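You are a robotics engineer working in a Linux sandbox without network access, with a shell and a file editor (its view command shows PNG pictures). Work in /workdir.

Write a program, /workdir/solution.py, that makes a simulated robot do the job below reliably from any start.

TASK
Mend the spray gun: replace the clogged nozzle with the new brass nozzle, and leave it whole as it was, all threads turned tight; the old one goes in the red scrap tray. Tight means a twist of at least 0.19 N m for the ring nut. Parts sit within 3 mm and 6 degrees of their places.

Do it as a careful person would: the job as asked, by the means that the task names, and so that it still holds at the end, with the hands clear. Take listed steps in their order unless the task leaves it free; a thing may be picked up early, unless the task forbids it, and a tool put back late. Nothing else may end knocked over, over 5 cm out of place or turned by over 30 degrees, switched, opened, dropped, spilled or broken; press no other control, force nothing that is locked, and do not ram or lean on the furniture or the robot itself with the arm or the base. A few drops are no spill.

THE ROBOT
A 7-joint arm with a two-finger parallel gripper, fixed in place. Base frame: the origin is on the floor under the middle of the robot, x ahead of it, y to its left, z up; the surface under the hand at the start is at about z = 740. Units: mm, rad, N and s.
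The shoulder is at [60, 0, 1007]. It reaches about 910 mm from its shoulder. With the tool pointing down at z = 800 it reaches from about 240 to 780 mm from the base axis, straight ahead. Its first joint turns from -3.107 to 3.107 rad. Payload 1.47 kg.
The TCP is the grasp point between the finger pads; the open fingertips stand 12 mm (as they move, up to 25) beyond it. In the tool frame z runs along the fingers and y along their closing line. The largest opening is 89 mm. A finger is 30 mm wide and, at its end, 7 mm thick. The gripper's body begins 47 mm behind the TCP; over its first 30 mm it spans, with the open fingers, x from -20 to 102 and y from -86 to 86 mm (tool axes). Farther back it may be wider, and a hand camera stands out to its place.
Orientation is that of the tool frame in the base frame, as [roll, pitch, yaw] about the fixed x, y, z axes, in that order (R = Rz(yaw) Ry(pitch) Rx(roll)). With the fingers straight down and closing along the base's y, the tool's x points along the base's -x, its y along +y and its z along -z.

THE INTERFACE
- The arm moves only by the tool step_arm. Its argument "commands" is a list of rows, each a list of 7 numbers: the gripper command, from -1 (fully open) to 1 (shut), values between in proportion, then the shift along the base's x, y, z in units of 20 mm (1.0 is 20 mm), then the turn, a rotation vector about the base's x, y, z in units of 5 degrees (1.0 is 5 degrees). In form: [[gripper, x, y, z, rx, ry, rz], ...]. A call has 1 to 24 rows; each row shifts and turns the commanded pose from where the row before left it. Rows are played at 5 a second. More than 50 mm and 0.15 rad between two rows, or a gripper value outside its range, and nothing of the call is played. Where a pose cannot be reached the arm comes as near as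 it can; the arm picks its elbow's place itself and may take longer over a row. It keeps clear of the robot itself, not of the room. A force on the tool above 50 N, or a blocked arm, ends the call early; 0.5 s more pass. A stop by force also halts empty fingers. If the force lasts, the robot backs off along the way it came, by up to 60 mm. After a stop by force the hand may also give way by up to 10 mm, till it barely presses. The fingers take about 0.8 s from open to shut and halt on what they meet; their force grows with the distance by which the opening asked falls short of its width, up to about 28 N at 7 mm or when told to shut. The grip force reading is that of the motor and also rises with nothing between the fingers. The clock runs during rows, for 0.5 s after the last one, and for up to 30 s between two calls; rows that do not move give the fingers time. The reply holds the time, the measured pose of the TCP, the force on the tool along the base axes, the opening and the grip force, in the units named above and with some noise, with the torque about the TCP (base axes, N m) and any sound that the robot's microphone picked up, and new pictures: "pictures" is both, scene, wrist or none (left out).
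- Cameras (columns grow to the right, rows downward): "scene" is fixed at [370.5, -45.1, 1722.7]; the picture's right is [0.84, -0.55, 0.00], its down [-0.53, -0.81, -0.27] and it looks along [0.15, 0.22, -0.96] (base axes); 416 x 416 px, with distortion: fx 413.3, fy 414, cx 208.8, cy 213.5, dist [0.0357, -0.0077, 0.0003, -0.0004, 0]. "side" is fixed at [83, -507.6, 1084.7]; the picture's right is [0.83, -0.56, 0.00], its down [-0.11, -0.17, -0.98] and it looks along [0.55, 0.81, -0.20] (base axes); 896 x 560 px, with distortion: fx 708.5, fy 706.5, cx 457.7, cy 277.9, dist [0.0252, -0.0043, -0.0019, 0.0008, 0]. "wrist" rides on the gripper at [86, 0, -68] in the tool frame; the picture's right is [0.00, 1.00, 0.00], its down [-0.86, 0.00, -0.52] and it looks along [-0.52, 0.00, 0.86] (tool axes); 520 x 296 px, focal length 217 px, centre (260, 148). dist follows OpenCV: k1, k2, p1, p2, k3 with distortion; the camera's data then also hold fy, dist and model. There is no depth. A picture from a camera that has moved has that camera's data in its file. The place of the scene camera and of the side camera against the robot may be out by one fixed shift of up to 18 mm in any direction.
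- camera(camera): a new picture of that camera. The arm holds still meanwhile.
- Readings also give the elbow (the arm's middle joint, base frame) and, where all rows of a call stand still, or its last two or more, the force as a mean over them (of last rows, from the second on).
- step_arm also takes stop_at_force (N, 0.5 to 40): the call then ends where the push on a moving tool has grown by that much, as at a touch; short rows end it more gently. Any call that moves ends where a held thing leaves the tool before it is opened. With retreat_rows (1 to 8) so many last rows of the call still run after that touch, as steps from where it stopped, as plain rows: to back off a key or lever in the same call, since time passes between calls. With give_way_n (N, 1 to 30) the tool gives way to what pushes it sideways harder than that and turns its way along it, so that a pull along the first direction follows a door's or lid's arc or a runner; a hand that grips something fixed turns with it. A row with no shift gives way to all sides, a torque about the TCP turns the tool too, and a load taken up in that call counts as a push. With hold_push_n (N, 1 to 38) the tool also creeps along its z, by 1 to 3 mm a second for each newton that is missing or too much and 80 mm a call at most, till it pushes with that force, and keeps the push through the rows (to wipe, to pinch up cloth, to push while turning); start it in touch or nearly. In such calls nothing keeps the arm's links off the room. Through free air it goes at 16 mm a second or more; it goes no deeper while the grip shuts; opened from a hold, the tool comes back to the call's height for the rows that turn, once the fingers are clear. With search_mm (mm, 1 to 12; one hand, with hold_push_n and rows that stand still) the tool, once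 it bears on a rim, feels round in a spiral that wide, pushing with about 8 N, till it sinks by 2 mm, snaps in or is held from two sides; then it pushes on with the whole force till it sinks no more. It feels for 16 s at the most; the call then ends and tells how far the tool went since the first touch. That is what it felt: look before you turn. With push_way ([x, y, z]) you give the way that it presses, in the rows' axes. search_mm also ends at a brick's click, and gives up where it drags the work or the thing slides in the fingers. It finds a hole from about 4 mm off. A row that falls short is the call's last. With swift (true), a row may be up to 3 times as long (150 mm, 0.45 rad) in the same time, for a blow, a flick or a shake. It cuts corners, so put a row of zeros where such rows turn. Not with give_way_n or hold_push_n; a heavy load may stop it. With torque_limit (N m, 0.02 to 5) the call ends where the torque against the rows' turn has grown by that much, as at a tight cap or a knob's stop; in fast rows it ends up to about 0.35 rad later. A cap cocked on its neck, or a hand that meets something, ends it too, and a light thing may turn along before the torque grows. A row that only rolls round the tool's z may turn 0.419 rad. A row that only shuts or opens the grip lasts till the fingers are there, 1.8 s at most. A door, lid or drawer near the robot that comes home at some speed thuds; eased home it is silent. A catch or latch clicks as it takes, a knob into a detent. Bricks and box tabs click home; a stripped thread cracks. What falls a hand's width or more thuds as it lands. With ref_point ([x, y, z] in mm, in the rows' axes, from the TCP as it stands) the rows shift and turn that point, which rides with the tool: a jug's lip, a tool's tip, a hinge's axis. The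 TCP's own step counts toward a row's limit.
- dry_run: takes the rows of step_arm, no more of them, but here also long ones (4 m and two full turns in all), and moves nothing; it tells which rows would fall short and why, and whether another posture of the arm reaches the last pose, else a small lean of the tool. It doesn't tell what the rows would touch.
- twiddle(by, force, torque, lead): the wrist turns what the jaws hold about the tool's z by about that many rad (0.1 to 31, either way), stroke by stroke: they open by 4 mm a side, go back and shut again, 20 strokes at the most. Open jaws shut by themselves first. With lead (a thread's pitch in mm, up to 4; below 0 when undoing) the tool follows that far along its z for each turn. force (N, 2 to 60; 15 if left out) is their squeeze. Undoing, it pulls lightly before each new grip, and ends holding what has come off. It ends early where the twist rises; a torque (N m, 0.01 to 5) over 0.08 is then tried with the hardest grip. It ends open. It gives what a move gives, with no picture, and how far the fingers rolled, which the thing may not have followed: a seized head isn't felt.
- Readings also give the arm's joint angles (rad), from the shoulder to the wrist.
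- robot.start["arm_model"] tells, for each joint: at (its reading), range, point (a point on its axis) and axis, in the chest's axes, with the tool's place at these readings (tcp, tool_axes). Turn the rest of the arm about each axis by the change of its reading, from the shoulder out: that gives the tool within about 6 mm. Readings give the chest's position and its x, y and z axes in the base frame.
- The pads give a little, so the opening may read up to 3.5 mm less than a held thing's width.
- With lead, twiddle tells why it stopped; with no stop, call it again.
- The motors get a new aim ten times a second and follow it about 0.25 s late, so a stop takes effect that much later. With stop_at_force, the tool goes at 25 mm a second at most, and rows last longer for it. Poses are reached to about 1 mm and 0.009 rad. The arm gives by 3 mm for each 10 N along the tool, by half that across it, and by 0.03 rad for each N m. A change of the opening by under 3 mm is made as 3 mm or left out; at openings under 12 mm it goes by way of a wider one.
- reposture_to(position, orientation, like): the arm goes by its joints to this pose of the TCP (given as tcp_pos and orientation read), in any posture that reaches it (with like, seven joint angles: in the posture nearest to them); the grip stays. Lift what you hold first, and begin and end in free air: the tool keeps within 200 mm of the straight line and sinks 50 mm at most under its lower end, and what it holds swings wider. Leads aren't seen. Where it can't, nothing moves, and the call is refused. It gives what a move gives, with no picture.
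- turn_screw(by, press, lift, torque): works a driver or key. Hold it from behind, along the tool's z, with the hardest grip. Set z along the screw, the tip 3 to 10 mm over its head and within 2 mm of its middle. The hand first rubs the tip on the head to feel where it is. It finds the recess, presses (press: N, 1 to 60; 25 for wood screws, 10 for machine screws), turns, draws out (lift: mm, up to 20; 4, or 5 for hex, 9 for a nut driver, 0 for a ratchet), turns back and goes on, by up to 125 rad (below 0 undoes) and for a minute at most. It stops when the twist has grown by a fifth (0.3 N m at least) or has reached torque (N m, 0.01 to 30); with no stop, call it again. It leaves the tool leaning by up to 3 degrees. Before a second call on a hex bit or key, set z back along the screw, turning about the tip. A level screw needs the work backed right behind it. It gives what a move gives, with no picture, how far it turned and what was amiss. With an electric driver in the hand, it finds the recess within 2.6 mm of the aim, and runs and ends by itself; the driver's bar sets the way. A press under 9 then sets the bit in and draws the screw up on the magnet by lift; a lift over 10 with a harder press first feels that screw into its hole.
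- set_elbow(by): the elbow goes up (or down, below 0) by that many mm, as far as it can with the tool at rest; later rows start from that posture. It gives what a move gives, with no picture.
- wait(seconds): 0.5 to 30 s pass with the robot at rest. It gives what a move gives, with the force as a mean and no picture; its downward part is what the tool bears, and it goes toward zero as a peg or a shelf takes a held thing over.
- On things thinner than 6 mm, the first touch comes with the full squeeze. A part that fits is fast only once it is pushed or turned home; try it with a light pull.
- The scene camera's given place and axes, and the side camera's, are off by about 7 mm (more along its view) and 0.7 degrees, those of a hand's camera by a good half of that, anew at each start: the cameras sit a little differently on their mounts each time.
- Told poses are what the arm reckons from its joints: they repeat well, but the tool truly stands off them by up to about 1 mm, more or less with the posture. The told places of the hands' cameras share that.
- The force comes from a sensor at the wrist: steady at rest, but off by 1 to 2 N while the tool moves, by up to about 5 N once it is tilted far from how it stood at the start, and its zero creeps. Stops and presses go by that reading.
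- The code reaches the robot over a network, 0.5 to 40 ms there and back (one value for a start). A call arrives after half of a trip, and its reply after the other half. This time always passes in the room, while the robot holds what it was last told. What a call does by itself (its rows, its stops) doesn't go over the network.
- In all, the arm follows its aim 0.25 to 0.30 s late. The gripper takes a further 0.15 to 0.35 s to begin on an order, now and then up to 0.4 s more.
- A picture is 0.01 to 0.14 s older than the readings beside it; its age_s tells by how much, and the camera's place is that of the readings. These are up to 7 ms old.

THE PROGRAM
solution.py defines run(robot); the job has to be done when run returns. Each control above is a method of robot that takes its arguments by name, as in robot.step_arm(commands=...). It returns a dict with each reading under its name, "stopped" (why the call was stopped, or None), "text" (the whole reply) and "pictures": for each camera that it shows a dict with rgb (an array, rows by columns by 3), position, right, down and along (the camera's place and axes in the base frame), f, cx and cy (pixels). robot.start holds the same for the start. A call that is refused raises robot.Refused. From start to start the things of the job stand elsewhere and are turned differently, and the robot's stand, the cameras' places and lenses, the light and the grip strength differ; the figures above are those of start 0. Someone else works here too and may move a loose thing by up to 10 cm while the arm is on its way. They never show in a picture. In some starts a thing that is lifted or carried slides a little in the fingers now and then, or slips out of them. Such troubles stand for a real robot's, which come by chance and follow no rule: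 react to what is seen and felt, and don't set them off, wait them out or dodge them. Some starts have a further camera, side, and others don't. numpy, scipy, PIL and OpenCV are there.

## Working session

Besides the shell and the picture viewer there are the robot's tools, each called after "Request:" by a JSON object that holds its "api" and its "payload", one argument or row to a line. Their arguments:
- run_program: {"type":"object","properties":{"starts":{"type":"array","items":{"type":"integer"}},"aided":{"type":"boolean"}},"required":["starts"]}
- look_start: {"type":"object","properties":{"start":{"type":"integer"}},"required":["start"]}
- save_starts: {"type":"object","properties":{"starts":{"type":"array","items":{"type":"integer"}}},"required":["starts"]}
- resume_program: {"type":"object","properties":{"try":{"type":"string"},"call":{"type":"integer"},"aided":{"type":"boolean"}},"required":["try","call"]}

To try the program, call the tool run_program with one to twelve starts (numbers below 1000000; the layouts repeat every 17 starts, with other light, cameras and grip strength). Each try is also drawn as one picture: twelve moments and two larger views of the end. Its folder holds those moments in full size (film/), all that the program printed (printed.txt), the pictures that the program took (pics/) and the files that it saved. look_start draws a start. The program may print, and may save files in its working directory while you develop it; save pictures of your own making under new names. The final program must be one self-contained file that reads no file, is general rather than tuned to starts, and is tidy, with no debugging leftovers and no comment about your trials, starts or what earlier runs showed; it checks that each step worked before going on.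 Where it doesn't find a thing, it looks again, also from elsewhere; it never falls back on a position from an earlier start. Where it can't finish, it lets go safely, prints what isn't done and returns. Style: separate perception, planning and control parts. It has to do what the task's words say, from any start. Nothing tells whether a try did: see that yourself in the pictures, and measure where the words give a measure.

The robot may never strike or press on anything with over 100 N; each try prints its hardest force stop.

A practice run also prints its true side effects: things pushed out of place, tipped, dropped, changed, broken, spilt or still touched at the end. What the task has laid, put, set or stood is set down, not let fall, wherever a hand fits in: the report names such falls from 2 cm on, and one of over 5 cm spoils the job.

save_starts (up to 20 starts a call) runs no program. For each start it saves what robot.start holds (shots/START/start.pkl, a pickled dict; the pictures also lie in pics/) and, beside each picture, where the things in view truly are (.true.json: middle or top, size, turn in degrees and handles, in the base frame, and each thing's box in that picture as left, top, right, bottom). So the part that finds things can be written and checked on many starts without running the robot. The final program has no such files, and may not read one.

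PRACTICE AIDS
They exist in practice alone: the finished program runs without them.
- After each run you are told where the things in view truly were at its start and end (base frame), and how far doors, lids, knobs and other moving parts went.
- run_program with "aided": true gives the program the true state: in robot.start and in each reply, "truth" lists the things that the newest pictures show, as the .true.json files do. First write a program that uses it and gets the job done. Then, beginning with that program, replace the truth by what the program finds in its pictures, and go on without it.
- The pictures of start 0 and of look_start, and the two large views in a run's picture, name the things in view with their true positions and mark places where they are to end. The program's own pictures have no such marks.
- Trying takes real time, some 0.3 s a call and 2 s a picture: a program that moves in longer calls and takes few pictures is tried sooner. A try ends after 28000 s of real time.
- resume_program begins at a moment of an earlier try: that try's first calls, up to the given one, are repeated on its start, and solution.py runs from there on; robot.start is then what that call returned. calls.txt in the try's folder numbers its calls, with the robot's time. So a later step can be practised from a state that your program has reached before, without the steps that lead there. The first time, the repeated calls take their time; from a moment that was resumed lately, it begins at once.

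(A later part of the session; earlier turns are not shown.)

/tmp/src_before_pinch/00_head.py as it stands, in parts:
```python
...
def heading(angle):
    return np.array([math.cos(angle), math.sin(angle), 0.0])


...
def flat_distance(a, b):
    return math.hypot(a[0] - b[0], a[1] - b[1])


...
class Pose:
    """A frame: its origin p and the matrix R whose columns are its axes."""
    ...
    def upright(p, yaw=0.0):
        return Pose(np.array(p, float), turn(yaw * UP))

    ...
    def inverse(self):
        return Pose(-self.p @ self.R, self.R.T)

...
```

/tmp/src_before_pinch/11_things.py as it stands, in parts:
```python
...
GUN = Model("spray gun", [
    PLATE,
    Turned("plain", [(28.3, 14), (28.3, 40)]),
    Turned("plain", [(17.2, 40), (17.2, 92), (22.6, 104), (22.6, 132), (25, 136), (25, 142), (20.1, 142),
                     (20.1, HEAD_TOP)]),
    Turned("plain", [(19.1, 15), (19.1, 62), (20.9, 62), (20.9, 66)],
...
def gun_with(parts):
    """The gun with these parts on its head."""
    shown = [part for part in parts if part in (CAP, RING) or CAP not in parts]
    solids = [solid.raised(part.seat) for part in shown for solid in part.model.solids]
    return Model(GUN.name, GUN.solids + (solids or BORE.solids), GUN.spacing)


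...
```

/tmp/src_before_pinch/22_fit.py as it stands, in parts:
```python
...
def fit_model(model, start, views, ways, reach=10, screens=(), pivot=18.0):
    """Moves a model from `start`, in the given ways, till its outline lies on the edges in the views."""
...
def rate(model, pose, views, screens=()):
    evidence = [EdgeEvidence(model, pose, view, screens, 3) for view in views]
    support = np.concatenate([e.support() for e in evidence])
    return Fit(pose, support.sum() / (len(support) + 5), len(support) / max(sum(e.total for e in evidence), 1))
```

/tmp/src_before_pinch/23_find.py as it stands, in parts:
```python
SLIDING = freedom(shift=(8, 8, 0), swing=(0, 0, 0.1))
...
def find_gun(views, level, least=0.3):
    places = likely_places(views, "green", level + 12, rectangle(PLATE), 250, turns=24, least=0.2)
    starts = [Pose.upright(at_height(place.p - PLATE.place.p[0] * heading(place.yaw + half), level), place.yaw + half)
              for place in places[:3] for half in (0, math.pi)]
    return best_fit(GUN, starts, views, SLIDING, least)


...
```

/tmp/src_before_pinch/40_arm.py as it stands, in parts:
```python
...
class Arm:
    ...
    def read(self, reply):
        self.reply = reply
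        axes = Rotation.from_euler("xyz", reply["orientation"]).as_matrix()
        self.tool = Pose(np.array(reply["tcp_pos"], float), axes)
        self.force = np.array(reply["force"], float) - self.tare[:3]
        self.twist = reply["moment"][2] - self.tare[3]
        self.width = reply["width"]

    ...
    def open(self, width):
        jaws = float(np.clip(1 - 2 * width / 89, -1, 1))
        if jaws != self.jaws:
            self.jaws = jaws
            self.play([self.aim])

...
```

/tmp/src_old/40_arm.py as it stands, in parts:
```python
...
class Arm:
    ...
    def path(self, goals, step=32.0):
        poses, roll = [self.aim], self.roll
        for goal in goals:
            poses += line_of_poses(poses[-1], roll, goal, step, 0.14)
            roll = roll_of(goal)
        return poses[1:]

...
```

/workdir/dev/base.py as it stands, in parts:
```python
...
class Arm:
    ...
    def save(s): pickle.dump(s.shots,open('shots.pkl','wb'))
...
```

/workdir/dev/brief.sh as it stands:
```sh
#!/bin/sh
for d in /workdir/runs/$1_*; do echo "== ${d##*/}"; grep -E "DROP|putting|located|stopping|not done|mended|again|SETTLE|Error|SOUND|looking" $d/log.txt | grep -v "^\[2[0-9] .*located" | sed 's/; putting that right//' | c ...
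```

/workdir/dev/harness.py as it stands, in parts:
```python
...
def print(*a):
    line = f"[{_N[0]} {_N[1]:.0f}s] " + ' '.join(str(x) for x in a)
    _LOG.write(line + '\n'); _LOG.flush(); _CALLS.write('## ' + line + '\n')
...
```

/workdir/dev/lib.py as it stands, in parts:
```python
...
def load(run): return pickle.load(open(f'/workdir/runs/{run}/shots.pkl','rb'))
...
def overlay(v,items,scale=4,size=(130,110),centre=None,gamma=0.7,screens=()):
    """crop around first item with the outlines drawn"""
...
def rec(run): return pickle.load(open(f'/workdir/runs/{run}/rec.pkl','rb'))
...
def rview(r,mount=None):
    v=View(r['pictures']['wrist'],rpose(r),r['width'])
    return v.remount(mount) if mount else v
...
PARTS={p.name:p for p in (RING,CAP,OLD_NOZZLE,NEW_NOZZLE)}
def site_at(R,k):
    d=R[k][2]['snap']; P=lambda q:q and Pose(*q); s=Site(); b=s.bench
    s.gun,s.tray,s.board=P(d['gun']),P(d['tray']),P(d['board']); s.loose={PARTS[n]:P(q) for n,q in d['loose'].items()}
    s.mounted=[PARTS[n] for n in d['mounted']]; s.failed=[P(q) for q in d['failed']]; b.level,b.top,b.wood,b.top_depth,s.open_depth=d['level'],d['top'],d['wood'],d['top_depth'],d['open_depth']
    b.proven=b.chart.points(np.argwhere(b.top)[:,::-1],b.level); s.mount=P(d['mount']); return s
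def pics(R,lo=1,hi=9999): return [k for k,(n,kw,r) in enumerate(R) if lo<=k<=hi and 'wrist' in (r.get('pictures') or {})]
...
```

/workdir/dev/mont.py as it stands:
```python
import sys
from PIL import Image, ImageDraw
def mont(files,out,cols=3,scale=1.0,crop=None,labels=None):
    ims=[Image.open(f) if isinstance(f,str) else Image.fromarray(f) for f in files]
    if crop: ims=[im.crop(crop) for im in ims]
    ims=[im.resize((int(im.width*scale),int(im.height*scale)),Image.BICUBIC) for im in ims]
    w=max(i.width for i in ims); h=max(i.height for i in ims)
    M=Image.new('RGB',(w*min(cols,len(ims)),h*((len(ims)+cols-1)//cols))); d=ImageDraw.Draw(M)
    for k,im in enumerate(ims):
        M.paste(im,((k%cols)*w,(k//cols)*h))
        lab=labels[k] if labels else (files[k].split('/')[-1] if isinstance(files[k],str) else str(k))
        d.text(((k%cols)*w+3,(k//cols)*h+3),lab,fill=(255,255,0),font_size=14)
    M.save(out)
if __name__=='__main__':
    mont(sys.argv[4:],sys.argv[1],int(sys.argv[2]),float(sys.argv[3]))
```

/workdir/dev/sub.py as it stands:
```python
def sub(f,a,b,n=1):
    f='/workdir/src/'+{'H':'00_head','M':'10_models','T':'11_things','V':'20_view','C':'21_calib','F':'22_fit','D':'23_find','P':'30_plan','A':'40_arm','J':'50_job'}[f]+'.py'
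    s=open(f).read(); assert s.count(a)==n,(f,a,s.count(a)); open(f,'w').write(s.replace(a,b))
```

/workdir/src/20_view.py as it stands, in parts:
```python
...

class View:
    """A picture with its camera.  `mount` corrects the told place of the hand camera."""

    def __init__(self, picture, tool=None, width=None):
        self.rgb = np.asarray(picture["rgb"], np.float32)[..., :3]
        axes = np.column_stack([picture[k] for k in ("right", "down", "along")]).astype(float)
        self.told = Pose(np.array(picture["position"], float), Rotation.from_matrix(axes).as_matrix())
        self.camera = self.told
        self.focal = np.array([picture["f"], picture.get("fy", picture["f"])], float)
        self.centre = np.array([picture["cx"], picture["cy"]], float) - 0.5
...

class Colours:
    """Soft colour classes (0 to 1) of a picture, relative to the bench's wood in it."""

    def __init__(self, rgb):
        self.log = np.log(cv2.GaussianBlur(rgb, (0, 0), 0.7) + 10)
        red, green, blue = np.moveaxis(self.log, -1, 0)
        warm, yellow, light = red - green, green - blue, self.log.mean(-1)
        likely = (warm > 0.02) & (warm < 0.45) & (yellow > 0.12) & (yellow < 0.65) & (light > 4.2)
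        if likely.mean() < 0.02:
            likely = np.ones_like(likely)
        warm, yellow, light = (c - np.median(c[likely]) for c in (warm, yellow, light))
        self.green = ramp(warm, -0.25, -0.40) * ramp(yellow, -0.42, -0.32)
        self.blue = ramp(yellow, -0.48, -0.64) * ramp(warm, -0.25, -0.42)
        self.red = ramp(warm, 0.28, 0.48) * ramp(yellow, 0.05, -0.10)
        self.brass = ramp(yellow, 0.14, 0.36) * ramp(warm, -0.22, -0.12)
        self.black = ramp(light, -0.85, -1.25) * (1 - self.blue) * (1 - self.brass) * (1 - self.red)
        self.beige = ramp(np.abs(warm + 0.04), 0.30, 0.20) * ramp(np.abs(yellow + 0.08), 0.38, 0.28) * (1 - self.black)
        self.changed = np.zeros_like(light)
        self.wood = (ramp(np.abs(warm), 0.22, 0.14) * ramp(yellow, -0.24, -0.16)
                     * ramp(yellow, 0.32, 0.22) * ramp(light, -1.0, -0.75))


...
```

```bash
cd /workdir && dev/brief.sh 038 | cut -c1-140; grep -E "head |hold air|tight " runs/038_start1097/log.txt | grep -v "tight 0.[012]" | cut -c1-150 | tail -42
```

```text
== 038_start1041
[108 214s] search [-1.1 -0.8 -0.6] [0.8 1.2 1.1] stopped in row 2: it sank and bears again, or is held from two sides; the command
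[192 387s] the spray gun is mended
== 038_start1059
[115 236s] located brass nozzle [466.1 175.6 749. ] 89.7 13
[131 276s] located brass nozzle [464.1 175.8 756.4] 1.1 20
[143 304s] search [-1.   0.4 -0. ] [ 0.2 -0.1  1. ] stopped in row 2: it sank and bears again, or is held from two sides; the comm
[243 498s] the spray gun is mended
== 038_start1097
[93 184s] the clogged nozzle has slipped out
[97 191s] located clogged nozzle [636.3   2.6 902.1] 1.8 43
[126 251s] located brass nozzle [489.8 174.  750.4] 88.6 55
[142 290s] located brass nozzle [464.7 149.6 757.2] 0.9 -43
[154 318s] search [-0.8 -0.4 -1.6] [-0.1 -0.4  1. ] stopped in row 2: it sank and bears again, or is held from two sides; the comm
[163 341s] the air cap isn't where it was
[171 364s] located air cap [ 427.7 -171.8  757. ] 0.2 129
[178 385s] the air cap has slipped out
[182 391s] located air cap [ 429.  -172.1  757.4] 0.2 169
[208 460s] the spray gun isn't where it was; looking for it
[244 534s] the spray gun isn't where it was; looking for it
[280 608s] the spray gun isn't where it was; looking for it
[336 706s] the spray gun isn't where it was; looking for it
[344 719s] the ring nut has slipped out
[348 728s] located ring nut [491.7  41.4 750.6] 176.0 84
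[362 764s] located ring nut [410.2  49.9 767.2] 90.4 91
[376 800s] located ring nut [415.2  74.  750. ] 1.0 -141
[447 935s] the spray gun is mended
[97 191s] head clogged nozzle [636.9   2.8 739.7] (array([-1. , -0.6,  0.4]), 1.8, 0.0, 0.42)
[160 330s] head brass nozzle [636.9   2.8 739.7] (array([ 0.4,  0.5, -0.8]), 0.8, -0.0, 0.63)
[190 417s] hold air cap [ 0.   0.1 31.7] (array([ 0.2,  0.7, 31. ]), 0.0, 0.35)
[193 423s] hold air cap [ 0.2  0.7 31. ] (array([ 0.5,  0.7, 30.4]), -0.3, 0.32)
[199 437s] head air cap [636.9   2.6 739.7] (array([ 0.5, -1.2, -0.1]), 1.2, -0.7, 0.45)
[443 921s] head air cap [637.1   2.9 739.7] (array([ 0.6, -0.1,  0.1]), 2.3, 2.5, 0.47)
[443 921s] head ring nut [637.1   2.9 739.7] (array([ 0.2, -0. , -0.3]), 1.5, -0.0, 0.52)
```

```bash
cd /workdir && grep -E "\] gun " runs/038_start1097/log.txt | cut -c1-100 | awk '{printf "%s %s | ", $1, $NF}'; echo; grep -E "\] gun " runs/038_start1041/log.txt | awk '{printf "%s | ", $NF}'; echo; cd dev && python - <<'EOF'
import sys; sys.path.insert(0,'/workdir/dev')
from lib import *
R=rec('038_start1097'); ims=[]
for k in (208,190):
    k=pics(R,k-2,k)[-1]; s=site_at(R,k); v=rview(R[k][2],s.mount); n,p,w,kind=R[k][2]['snap']['load']
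    ims.append(overlay(v,[(gun_with(s.mounted),s.gun)],scale=2,size=(520,296),centre=(260,148),gamma=1,screens=[(PARTS[n].model,v.tool*Pose(*p))]))
from PIL import Image
Image.fromarray(np.vstack(ims)).save('/tmp/a.png')
EOF
```

```text
[16 0.36 | [18 0.4 | [20 0.48 | [28 0.53 | [77 0.49 | [88 0.48 | [150 0.36 | [190 0.43 | [208 0.31 | [244 0.32 | [280 0.31 | [336 0.3 | [384 0.34 | 
0.51 | 0.51 | 0.44 | 0.52 | 0.44 | 0.45 | 0.53 | 0.52 | 0.34 | 
```

View /tmp/a.png

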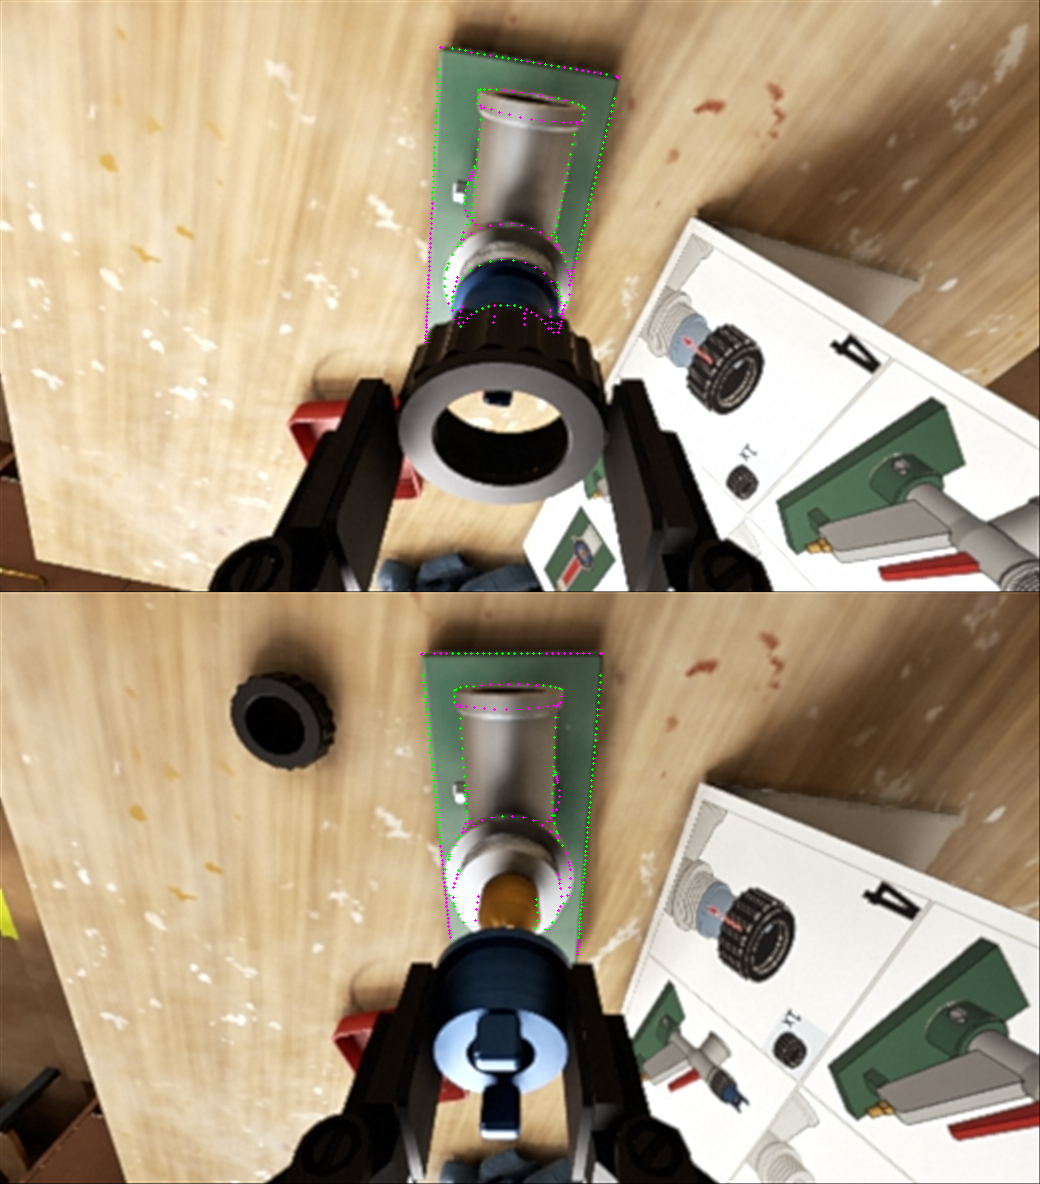

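```bash
cd /workdir/dev && cat > t_gunsup.py <<'EOF'
import sys,re; sys.path.insert(0,'/workdir/dev')
from lib import *
from multiprocessing import Pool
def one(d):
    run=os.path.basename(d); R=rec(run); rng=np.random.default_rng(len(R)); out=[]
    for line in open(d+'/log.txt'):
        m=re.match(r'\[(\d+) \d+s\] gun .* (0\.\d+)$',line.strip())
        if not m: continue
        k=int(m[1]); s=site_at(R,k); v=rview(R[k][2],s.mount); ld=R[k][2]['snap']['load']
        screens=[(PARTS[ld[0]].model,v.tool*Pose(*ld[1]))] if ld else []
        wrong=[]
        for _ in range(4):
            start=Pose.upright(s.gun.p+rng.uniform(12,70)*heading(rng.uniform(0,6.3)),s.gun.yaw+rng.normal(0,0.15))
            f=fit_model(gun_with(s.mounted),start,[v],SLIDING,reach=6,screens=screens)
            if flat_distance(f.pose.p,s.gun.p)>4: wrong.append((f.support,flat_distance(f.pose.p,start.p)))
        out.append((run,k,ld[0][:4] if ld else '-',float(m[2]),wrong))
    return out
if __name__=='__main__':
    D=[d for a in sys.argv[1:] for d in sorted(glob.glob(f'/workdir/runs/{a}_*')) if os.path.exists(d+'/rec.pkl')]
    out=[r for o in Pool(2).map(one,D,1) for r in o]
    for n in sorted({r[2] for r in out}):
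        a=[r[3] for r in out if r[2]==n]; w=np.array([x for r in out if r[2]==n for x in r[4]])
        print(n,len(a),'right',np.percentile(a,[0,2,10,50]),'wrong',np.percentile(w[:,0],[50,90,98,100]),'wrong & still',np.sort(w[w[:,1]<4,0])[-3:])
EOF
python t_gunsup.py 024 025 028 030 038; grep -n "def look_at_gun" -A32 ../src/50_job.py | head -5
```

```text
- 186 right [0.36 0.44 0.47 0.52] wrong [0.08 0.17 0.31 0.38] wrong & still [0.34 0.35 0.36]
air  34 right [0.43 0.44 0.49 0.54] wrong [0.08 0.34 0.38 0.42] wrong & still [0.34 0.35 0.41]
bras 27 right [0.36 0.4  0.47 0.53] wrong [0.08 0.17 0.33 0.38] wrong & still [0.25 0.33 0.38]
ring 35 right [0.3  0.31 0.33 0.47] wrong [0.08 0.15 0.28 0.3 ] wrong & still [0.2  0.22 0.29]
125:    def look_at_gun(self, roll):
126-        """Brings the hand over the gun's head and measures where the gun stands.  Returns the picture."""
127-        arm, site = self.arm, self.site
128-        for _ in range(TRIES):
129-            self.travel(within_reach(hand_at(site.gun.p + HEAD_HOVER * UP, roll)))
```

```bash
cd /workdir && cp -r src dev/src_031 && python - <<'EOF'
exec(open('dev/sub.py').read())
sub('V','''class Colours:
''','''def unclipped(rgb):
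    """Gives the burnt-out parts of an overexposed picture the bench's hue back."""
    red, green, blue = np.moveaxis(rgb, -1, 0)
    if (red > BURNT).mean() < 0.2:
        return rgb
    green = np.where(green > BURNT, np.maximum(green, 1.35 * blue), green)
    return np.dstack([np.where(red > BURNT, np.maximum(red, 1.22 * green), red), green, blue])


class Colours:
''')
sub('V','''cv2.GaussianBlur(rgb, (0, 0), 0.7) + 10''','''cv2.GaussianBlur(unclipped(rgb), (0, 0), 0.7) + 10''')
sub('V','''class View:
''','''BURNT = 245   # a colour channel above this is clipped


class View:
''')
EOF
cd dev && cat > t_burn.py <<'EOF'
import sys; sys.path.insert(0,'/workdir/dev')
from lib import *
from PIL import Image
def tool_of(pic):
    C=Pose(np.array(pic['position'],float),np.column_stack([pic[k] for k in ('right','down','along')]))
    M=Pose(np.array([86.,0,-68]),Rotation.from_matrix(np.column_stack([[0,1,0],[-0.857,0,-0.516],[-0.516,0,0.857]])).as_matrix())
    return C*M.inverse()
def views_of(run,lo,hi):
    V=[]
    for f in sorted(glob.glob(f'/workdir/runs/{run}/pics/*_wrist.png'))[lo:hi]:
        pic=json.load(open(f[:-3]+'json')); pic['rgb']=np.asarray(Image.open(f).convert('RGB')); V.append(View(pic,tool_of(pic),89))
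    return V
def classes(v):
    c=v.colours; im=np.zeros(v.rgb.shape)+40
    for n,col in (('wood',(170,150,120)),('green',(0,255,0)),('blue',(0,0,255)),('red',(255,0,0)),('brass',(255,220,0)),('black',(130,0,130))):
        a=getattr(c,n)[...,None]; im=im*(1-a)+a*np.array(col)
    return im.astype(np.uint8)
if __name__=='__main__':
    V=views_of('031_start214',2,7)
    Image.fromarray(np.vstack([np.hstack([v.rgb.astype(np.uint8),classes(v)]) for v in V[1:4]])).save('/tmp/a.png')
    f=find_gun(V,740,0.1); print(f.pose.p,math.degrees(f.pose.yaw),f.support,f.seen)
    for v in V: print(np.median(v.colours.log.reshape(-1,3),axis=0),round(rate(GUN,f.pose,[v]).support,2))
EOF
python t_burn.py
```

```text
[479.39 193.19 740.  ] -77.44472979767588 0.2190526060946719 0.8390292223873205
[6.06 5.87 5.58] 0.2
[5.9  5.75 5.48] 0.12
[6.06 5.87 5.58] 0.26
[5.98 5.79 5.51] 0.14
[6.04 5.85 5.57] 0.3
```

View /tmp/a.png

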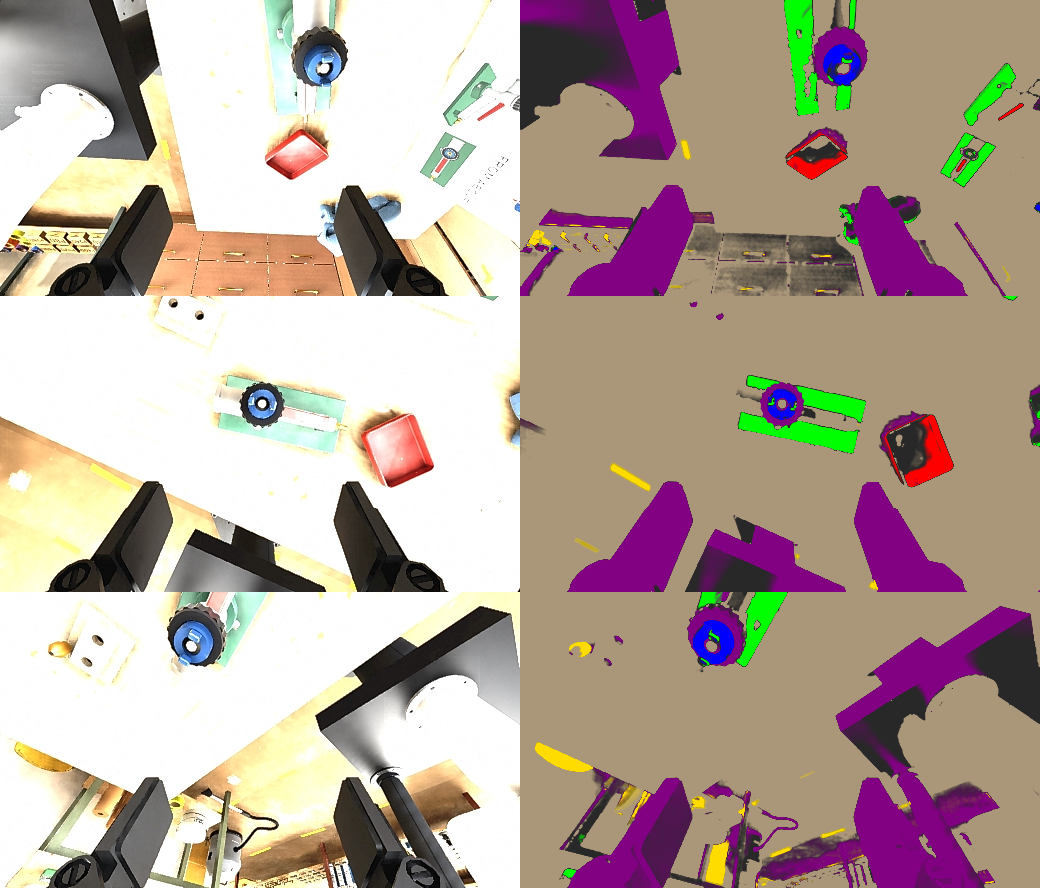

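```bash
cd /workdir && ls src dev | head -80 && diff -r src dev/src_031; cat dev/build.sh; wc -l src/*
```

```text
dev:
base.py
bench.pkl
bench.txt
brief.sh
build.sh
calib.pkl
calib5.pkl
carries.pkl
cases_examine.pkl
cases_head.pkl
cases_pick.pkl
dims.json
dims2.json
dims4.json
e1.py
e2.py
e3.py
e4.py
e5.py
e6.py
e7.py
ends.pkl
final_029.py
final_031.py
harness.py
hem.pkl
lib.py
mk_cases.py
mont.py
oldcases.pkl
plan2.txt
pp.sh
quiet.py
sites.pkl
src_031
sub.py
t_bare.py
t_bench.py
t_bench2.py
t_board.py
t_burn.py
t_calib.py
t_cap.py
t_capyaw.py
t_carry.py
t_carry2.py
t_dims.py
t_dims2.py
t_dims3.py
t_dims4.py
t_ends.py
t_ends2.py
t_exam.py
t_expo.py
t_find.py
t_fing.py
t_gun.py
t_gunsup.py
t_head.py
t_hem.py
t_hist.py
t_hold.py
t_horn.py
t_iou.py
t_lay.py
t_onhead.py
t_plan.py
t_post.py
t_post2.py
t_rect.py
t_ring.py
t_room.py
t_short.py
t_sil.py
t_sil2.py
t_sil3.py
t_slips.py
t_slips2.py
t_tangle.py
diff -r src/20_view.py dev/src_031/20_view.py
5,7d4
< BURNT = 245   # a colour channel above this is clipped
< 
< 
84,92d80
< def unclipped(rgb):
<     """Gives the burnt-out parts of an overexposed picture the bench's hue back."""
<     red, green, blue = np.moveaxis(rgb, -1, 0)
<     if (red > BURNT).mean() < 0.2:
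<         return rgb
<     green = np.where(green > BURNT, np.maximum(green, 1.35 * blue), green)
<     return np.dstack([np.where(red > BURNT, np.maximum(red, 1.22 * green), red), green, blue])
< 
< 
97c85
<         self.log = np.log(cv2.GaussianBlur(unclipped(rgb), (0, 0), 0.7) + 10)
---
>         self.log = np.log(cv2.GaussianBlur(rgb, (0, 0), 0.7) + 10)
#!/bin/sh
cd /workdir
if [ "$1" = final ]; then cat src/*.py | grep -v 'dbg(' > solution.py
else cat src/*.py dev/harness.py $1 > solution.py; fi
python -m py_compile solution.py && wc -l solution.py
  132 src/00_head.py
  146 src/10_models.py
  107 src/11_things.py
  129 src/20_view.py
  141 src/21_calib.py
  119 src/22_fit.py
  165 src/23_find.py
  373 src/30_plan.py
  138 src/40_arm.py
  586 src/50_job.py
 2036 total
```

```bash
cd /workdir && grep -n "def look_at_gun" -A70 src/*job*.py | head -160
```

```text
125:    def look_at_gun(self, roll):
126-        """Brings the hand over the gun's head and measures where the gun stands.  Returns the picture."""
127-        arm, site = self.arm, self.site
128-        for _ in range(TRIES):
129-            self.travel(within_reach(hand_at(site.gun.p + HEAD_HOVER * UP, roll)))
130-            view = arm.look()
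131-            arm.zero_force()
132-            self.check_hold()
133-            screens = [(self.load.part.model, arm.tool * self.load.pose)] if self.load else []
134-            fit = fit_model(gun_with(site.mounted), site.gun, [view], SLIDING, reach=6, screens=screens)
135-            dbg("gun", fit.pose.p, fit.pose.p - site.gun.p, round(math.degrees(fit.pose.yaw), 1), round(fit.support, 2))
136-            if fit.support < 0.33:
137-                self.search_gun(view)
138-            else:
139-                moved, site.gun = flat_distance(fit.pose.p, site.gun.p), fit.pose
140-                if moved < 4:
141-                    return view
142-        raise Trouble("the spray gun doesn't stay where it is seen")
143-
144-    def search_gun(self, view):
145-        print("the spray gun isn't where it was; looking for it")
146-        site = self.site
147-        views = itertools.chain([[view]], map(self.survey, self.survey_centres(site.gun.p)))
148-        fit = next(filter(None, (find_gun(some, site.gun.p[2]) for some in views)), None)
149-        if fit is None:
150-            raise Trouble("the spray gun can't be found")
151-        site.gun = fit.pose
152-
153-    def look_at_tray(self):
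154-        """Brings the hand over the tray and measures where it stands.  Returns the picture."""
155-        arm, site = self.arm, self.site
156-        for _ in range(TRIES):
157-            self.travel(within_reach(hand_at(site.tray.p + 120 * UP, np.clip(arm.roll, -1.5, 1.5))))
158-            view = arm.look()
159-            self.check_hold()
160-            surveys = map(self.survey, self.survey_centres(site.tray.p))
161-            fits = (find_tray(views, site.bench) for views in itertools.chain([[view]], surveys))
162-            fit = next(filter(None, fits), None)
163-            dbg("tray", fit and (fit.pose.p - site.tray.p, round(fit.support, 2)))
164-            if fit is None:
165-                break
166-            moved, site.tray = flat_distance(fit.pose.p, site.tray.p), fit.pose
167-            if moved < 10:
168-                return view
169-        raise Trouble("the scrap tray can't be found")
170-
171-    def two_views(self, spot, first):
172-        """Pictures of a spot from two sides, the `first` roll and another, from as near as there is room."""
173-        arm, site = self.arm, self.site
174-        for height in (105, 150, 230, 290):
175-            tools = [within_reach(hand_at(spot + height * UP, roll))
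176-                     for roll in (first, first - math.copysign(1.7, first))]
177-            rooms = np.array([site.room(tool, arm.width) for tool in line_of_poses(tools[0], first, tools[1], 30, 0.2)])
178-            if rooms[:, 0].min() > 12 and rooms[:, 1].max() < 40:
179-                break
180-        views = []
181-        for tool in tools:
182-            self.travel(tool)
183-            views.append(arm.look())
184-        return views
185-
186-    def examine(self, part, spot):
187-        """Looks closely at a spot.  Returns the part's pose if it lies there or near by."""
188-        site = self.site
189-        for _ in range(3):
190-            views = self.two_views(spot, np.clip(self.arm.roll, -1.9, 1.9))
191-            board, tray = find_board(views, site.bench), find_tray(views, site.bench)
192-            site.board = board.pose if board else site.board
193-            if tray and tray.seen > 0.5: dbg("tray refreshed", tray.pose.p - site.tray.p, round(tray.support, 2), round(tray.seen, 2))
194-            site.tray = tray.pose if tray and tray.seen > 0.5 else site.tray
195-            fits = (find_part(part, spots, views, site.things(part)) for spots in site.places_near(spot, part, views))
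```

```bash
cd /workdir && cp src/20_view.py dev/view_unclipped_experiment.py && cp dev/src_031/20_view.py src/ && diff -r src dev/src_031 && cat src/00_head.py src/10_models.py src/11_things.py
```

```text
"""Mend the spray gun: swap its clogged nozzle for the new brass one.

The head comes apart from the top: ring nut (threaded), air cap (loose), nozzle
(a plain stem in a bore).  All places come from the cameras.  The hand camera is
first calibrated on the bench top; solid models of the parts are then fitted to
its pictures.  Units are mm, rad, N and N m, in the robot's base frame.

Parts of this file: geometry, models, perception, planning, control, the job.
"""
import contextlib
import copy
import dataclasses
import functools
import itertools
import math
from dataclasses import dataclass

import cv2
import numpy as np
from scipy import ndimage, optimize
from scipy.spatial.transform import Rotation

# ============================================================================
# Geometry
# ============================================================================

UP = np.array([0.0, 0.0, 1.0])
SHOULDER = np.array([60.0, 0.0, 1007.0])


class Trouble(Exception):
    """A step can't be finished."""


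def wrap(angle, period=2 * math.pi):
    return (angle + period / 2) % period - period / 2


def unit(vector):
    return vector / np.maximum(np.linalg.norm(vector, axis=-1, keepdims=True), 1e-9)


def heading(angle):
    return np.array([math.cos(angle), math.sin(angle), 0.0])


def bearing(vector):
    return math.atan2(vector[1], vector[0])


def turn(rotvec):
    return cv2.Rodrigues(np.asarray(rotvec, float))[0]


def rotvec_of(matrix):
    return Rotation.from_matrix(matrix).as_rotvec()


def at_height(point, z):
    return np.array([point[0], point[1], z], float)


def flat_distance(a, b):
    return math.hypot(a[0] - b[0], a[1] - b[1])


def azimuth(point):
    return bearing(point - SHOULDER)


def radius_of(points):
    """The distance from the arm's upright axis."""
    return np.linalg.norm(np.asarray(points)[..., :2] - SHOULDER[:2], axis=-1)


@dataclass
class Pose:
    """A frame: its origin p and the matrix R whose columns are its axes."""
    p: np.ndarray
    R: np.ndarray

    @staticmethod
    def upright(p, yaw=0.0):
        return Pose(np.array(p, float), turn(yaw * UP))

    def apply(self, points):
        return np.asarray(points, float) @ self.R.T + self.p

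    def undo(self, points):
        return (np.asarray(points, float) - self.p) @ self.R

    def __mul__(self, other):
        return Pose(self.apply(other.p), self.R @ other.R)

    def inverse(self):
        return Pose(-self.p @ self.R, self.R.T)

    def shifted(self, offset):
        return Pose(self.p + offset, self.R)

    @property
    def yaw(self):
        return bearing(self.R[:, 0])

    @property
    def axis(self):
        return self.R[:, 2]

    @property
    def lean(self):
        """The angle between the frame's z axis and the vertical."""
        return math.acos(np.clip(self.R[2, 2], -1, 1))


def is_lying(pose):
    return abs(pose.axis[2]) < 0.7


def is_upright(pose):
    return pose.axis[2] >= 0.7


def tool_axes(yaw, tilt=0.0):
    """Fingers down and the camera's side towards `yaw`; `tilt` raises the camera's side."""
    return turn(yaw * UP) @ np.diag([1.0, -1.0, -1.0]) @ turn([0.0, tilt, 0.0])


def yaw_and_tilt(axes):
    yaw = math.atan2(axes[0, 1], -axes[1, 1])
    return yaw, math.atan2(axes[:, 2] @ heading(yaw), -axes[2, 2])


# ============================================================================
# Models
# ============================================================================

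def circle(radius, z, spacing):
    """Points, tangents and outward directions around the z axis."""
    angles = np.linspace(0, 2 * math.pi, max(12, int(6.3 * radius / spacing)), endpoint=False)
    out = np.column_stack([np.cos(angles), np.sin(angles), 0 * angles])
    return radius * out + z * UP, np.cross(UP, out), out


class Solid:
    """A simple solid of one colour, within the box low..high of its own frame `place`."""

    def __init__(self, colour, low, high, place):
        self.colour, self.low, self.high = colour, np.array(low, float), np.array(high, float)
        self.place = place or Pose.upright((0, 0, 0))

    def raised(self, by):
        solid = copy.copy(self)
        solid.place = self.place.shifted(by * UP)
        return solid

    def gap(self, points):
        """Signed distance from the solid, near enough, of points in its own frame.  A mere edge has no body."""
        return np.full(points.shape[:-1], np.inf)

    def hides(self, points, eye, margin):
        """Whether the solid, grown by `margin`, lies between each point and the eye."""
        way = eye - points + 1e-9
        first, second = (self.low - margin - points) / way, (self.high + margin - points) / way
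        enter = np.maximum(np.minimum(first, second).max(-1), 0)
        leave = np.minimum(np.maximum(first, second).min(-1), 1)
        hidden = enter < leave
        shares = enter[hidden, None] + (leave - enter)[hidden, None] * np.linspace(0.02, 0.98, 25)
        along = points[hidden, None] + shares[..., None] * way[hidden, None]
        hidden[hidden] = (self.gap(along) < margin).any(-1)
        return hidden


class Block(Solid):
    """A box whose edges are rounded with the radius `fillet`."""

    def __init__(self, colour, middle, size, pitch=0.0, fillet=0.0):
        half = np.array(size, float) / 2
        super().__init__(colour, -half, half, Pose(np.array(middle, float), turn([0, pitch, 0])))
        self.fillet = fillet

    def gap(self, points):
        beyond = np.abs(points) - self.high + self.fillet
        return np.linalg.norm(np.maximum(beyond, 0), axis=-1) + np.minimum(beyond.max(-1), 0) - self.fillet

    def outline(self, eye, spacing):
        """Rows of point, tangent and outward direction along the outline seen from `eye`."""
        rows = []
        for k, (s, t) in itertools.product(range(3), itertools.product((-1, 1), repeat=2)):
            along, first, second = np.eye(3)[k], s * np.eye(3)[k - 1], t * np.eye(3)[k - 2]
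            middle = (first + second) * self.high
            if ((eye - middle) @ first) * ((eye - middle) @ second) < 0:
                out = unit(np.cross(along, eye - middle))
                middle += self.fillet * (out * np.sign(out @ (first + second)) - first - second)
                count, reach = math.ceil(2 * self.high[k] / spacing), 0.92 * self.high[k] - self.fillet / 2
                rows += [[middle + share * reach * along, along, first + second]
                         for share in (np.arange(count) + 0.5) / count * 2 - 1]
        return np.array(rows).reshape(-1, 3, 3)


class Turned(Solid):
    """A solid of revolution: `profile` lists (radius, z) upwards."""

    def __init__(self, colour, profile, place=None):
        self.profile = np.array(profile, float)
        radius = self.profile[:, 0].max()
        super().__init__(colour, (-radius, -radius, profile[0][1]), (radius, radius, profile[-1][1]), place)

    def gap(self, points):
        radius, z = np.hypot(points[..., 0], points[..., 1]), points[..., 2]
        aside = radius - np.interp(z, self.profile[:, 1], self.profile[:, 0])
        beyond = np.maximum(self.low[2] - z, z - self.high[2])
        return np.hypot(np.maximum(aside, 0), np.maximum(beyond, 0)) + np.minimum(np.maximum(aside, beyond), 0)

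    def outline(self, eye, spacing):
        """Rows of point, tangent and outward direction along the outline seen from `eye`."""
        steps = np.diff(self.profile, axis=0)
        normals = np.vstack([[0, -1], unit(steps[:, ::-1] * [1, -1]), [0, 1]])
        rows = []
        for (radius, z), below, above in zip(self.profile, normals, normals[1:]):
            if below[0] * above[1] - below[1] * above[0] > 0:
                points, tangents, out = circle(radius, z, spacing)
                faces = [n[0] * out + n[1] * UP for n in (below, above)]
                rim = ((eye - points) * faces[0]).sum(1) * ((eye - points) * faces[1]).sum(1) < 0
                rows += list(np.stack([points, tangents, faces[0] + faces[1]], 1)[rim])
        for (radius, z), step, (n_out, n_up) in zip(self.profile, steps, normals[1:]):
            cosine = (radius * n_out + (z - eye[2]) * n_up) / (n_out * math.hypot(*eye[:2]) + 1e-9)
            count = round(np.linalg.norm(step) / spacing)
            for side in (-1, 1) if abs(cosine) < 1 else ():
                out = heading(bearing(eye) + side * math.acos(cosine))
                along = step[0] * out + step[1] * UP
                rows += [[radius * out + z * UP + (k + 0.5) / count * along, unit(along), n_out * out + n_up * UP]
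                         for k in range(count)]
        return np.array(rows).reshape(-1, 3, 3)


class Rim(Solid):
    """A round edge in a face that looks up, or down with `facing` = -1."""

    def __init__(self, colour, radius, middle, facing=1):
        place = Pose(np.array(middle, float), np.diag([1.0, facing, facing]))
        super().__init__(colour, (0, 0, 0), (0, 0, 0), place)
        self.radius = radius

    def outline(self, eye, spacing):
        return np.stack(circle(self.radius, 0.0, min(spacing, 2.0)), 1) if eye[2] > 0 else np.zeros((0, 3, 3))


@dataclass(eq=False)
class Model:
    """A thing made of solids; its origin is the middle of its foot."""
    name: str
    solids: list
    spacing: float = 2.0

    def gap(self, pose, points):
        return np.min([s.gap((pose * s.place).undo(points)) for s in self.solids], axis=0)

    def hides(self, pose, points, eye, margin):
        hidden = np.zeros(len(points), bool)
        for solid in self.solids:
            frame = pose * solid.place
            hidden |= solid.hides(frame.undo(points), frame.undo(eye), margin)
        return hidden

    def outline(self, pose, eye):
        """Points, tangents, outward directions and colours of the edges that can be seen from `eye`."""
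        parts, colours = [], []
        for solid in self.solids:
            frame = pose * solid.place
            rows = solid.outline(frame.undo(eye), self.spacing) @ frame.R.T
            rows[:, 0] += frame.p
            parts.append(rows)
            colours += [solid.colour] * len(rows)
        rows = np.concatenate(parts)
        seen = ~self.hides(pose, rows[:, 0], eye, -0.3)
        return rows[seen, 0], rows[seen, 1], rows[seen, 2], np.array(colours)[seen]


BENCH_GUESS = 740.0   # the bench's height until it is measured
HEAD_TOP = 156.0      # the face of the gun's head, above the bench
TRAY_FLOOR = 4.0
PITCH = 3.0           # of the ring nut's right-hand thread

# The gun's origin lies on the bench under the head's axis, and its x axis runs along the handle.
PLATE = Block("green", (40, 0, 8.9), (229, 103, 9.7))
GUN = Model("spray gun", [
    PLATE,
    Turned("plain", [(28.3, 14), (28.3, 40)]),
    Turned("plain", [(17.2, 40), (17.2, 92), (22.6, 104), (22.6, 132), (25, 136), (25, 142), (20.1, 142),
                     (20.1, HEAD_TOP)]),
    Turned("plain", [(19.1, 15), (19.1, 62), (20.9, 62), (20.9, 66)],
           Pose(107.7 * UP, turn([0, -math.pi / 2, 0]))),
    Block("plain", (68.6, 0, 56.1), (115, 21.4, 32.7), pitch=0.192),
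    Block("red", (60, 0, 102.9), (92, 16.2, 4.7), pitch=0.22)], spacing=4.0)
BORE = Model("bore", [Rim("black", 8.1, (0, 0, HEAD_TOP))])
AIR_INLET = Model("air inlet", [Block("brass", (140, 0, 42), (40, 20, 20))])

TRAY = Model("scrap tray", [Block("red", (0, 0, 12), (115, 96, 24))], spacing=5.0)
TRAY_SHELL = Model("scrap tray", [Block("red", (0, 0, TRAY_FLOOR / 2), (115, 96, TRAY_FLOOR)),
                                  *(Block("red", (side * 54.5, 0, 12), (6, 96, 24)) for side in (-1, 1)),
                                  *(Block("red", (0, side * 45, 12), (115, 6, 24)) for side in (-1, 1))])
BOARD = Model("spares board", [Block("plain", (0, 0, 4.3), (110, 80, 8.6)), Block("plain", (0, 0, 11.5), (90, 44, 23)),
                               Rim("black", 8.2, (25, 0, 23)), Rim("black", 8.2, (-25, 0, 23))], spacing=5.0)

NOZZLE_PROFILE = [(7.6, 0), (7.6, 10), (10.8, 11), (10.8, 24), (4.8, 36)]


@dataclass(eq=False)
class Part:
    """A part of the gun's head.  Its origin is the middle of its foot, its z axis points up on the gun."""
    model: Model
    colour: str
    width: float          # across the jaws
    height: float
    seat: float           # the height of its foot above the bench when it sits on the gun
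    bare: float           # how much of it stays free below the fingertips
    foot_room: float = 1.5  # the least that does
    entry: float = 0.0    # how far above its seat it comes to rest when it is only set on
    keyed: bool = False   # whether it has to be in line with the gun's handle

    @property
    def name(self):
        return self.model.name

    @property
    def hold(self):
        """The height of the TCP above its foot when it is held upright."""
        return self.bare + fingertip_reach(self.width)

    def middle(self, pose):
        return pose.apply(self.height / 2 * UP)

    def on_gun(self, gun):
        return gun.shifted(self.seat * UP)

    def turned_like(self, pose, other):
        """Of the cap's two poses that look alike, the one that is nearer to `other`."""
        return pose * Pose.upright((0, 0, 0), math.pi) if self.keyed and pose.R[:, 0] @ other.R[:, 0] < 0 else pose

    def lowest(self, pose):
        """The height of its lowest point."""
        rims = np.vstack([self.model.solids[0].profile, [4.0, self.height]])
        return pose.p[2] + (rims[:, 1] * math.cos(pose.lean) - rims[:, 0] * math.sin(pose.lean)).min()

    def resting(self, axes, spot):
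        """Its pose with these axes when it rests on `spot`, with its middle straight above that."""
        pose = Pose(spot - self.height / 2 * axes[:, 2], axes)
        return pose.shifted((spot[2] - self.lowest(pose)) * UP)


RING = Part(Model("ring nut", [Turned("black", [(27.4, 0.5), (27.4, 17), (25.6, 17.5), (25.6, 22)]),
                               Rim("plain", 25.7, (0, 0, 22)), Rim("plain", 17.4, (0, 0, 22)),
                               Rim("plain", 21.0, (0, 0, 0.5), facing=-1)], spacing=2.5),
            "black", width=55.5, height=22.0, seat=142.0, bare=2.0, entry=11.5)
CAP = Part(Model("air cap", [Turned("blue", [(19.6, 0), (19.6, 3.7), (16, 3.7), (16, 22), (15.6, 23.6)]),
                             Block("blue", (12.1, 0, 28.1), (5.1, 9.1, 14.2), fillet=1.4),
                             Block("blue", (-12.1, 0, 28.1), (5.1, 9.1, 14.2), fillet=1.4),
                             Rim("plain", 15.7, (0, 0, 23.6)), Rim("plain", 8.1, (0, 0, 23.6)),
                             Rim("plain", 11.4, (0, 0, 0), facing=-1)]),
           "blue", width=32.5, height=36.0, seat=HEAD_TOP, bare=7.0, foot_room=5.0, keyed=True)
OLD_NOZZLE = Part(Model("clogged nozzle", [Turned("beige", NOZZLE_PROFILE), Rim("plain", 4.9, (0, 0, 36))], 1.5),
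                  "changed", width=22.0, height=36.0, seat=144.0, bare=14.0)
NEW_NOZZLE = Part(Model("brass nozzle", [Turned("brass", NOZZLE_PROFILE), Rim("plain", 4.9, (0, 0, 36)),
                                         Rim("plain", 2.8, (0, 0, 36))], spacing=1.5),
                  "brass", width=22.0, height=36.0, seat=144.0, bare=14.0)


def gun_with(parts):
    """The gun with these parts on its head."""
    shown = [part for part in parts if part in (CAP, RING) or CAP not in parts]
    solids = [solid.raised(part.seat) for part in shown for solid in part.model.solids]
    return Model(GUN.name, GUN.solids + (solids or BORE.solids), GUN.spacing)


def fingertip_reach(width):
    """How far the fingertips stand beyond the TCP at this opening; they swing on 55 mm links."""
    return math.sqrt(55.0 ** 2 - (width / 2 - 9.0) ** 2) - 29.8


def fingers(width):
    tip = fingertip_reach(width)
    return Model("fingers", [Block("black", (0, side * (width / 2 + thick / 2), tip - back - 20), (30, thick, 40))
                             for side in (-1, 1) for thick, back in ((8, 0), (13, 15), (34, 42))])
```

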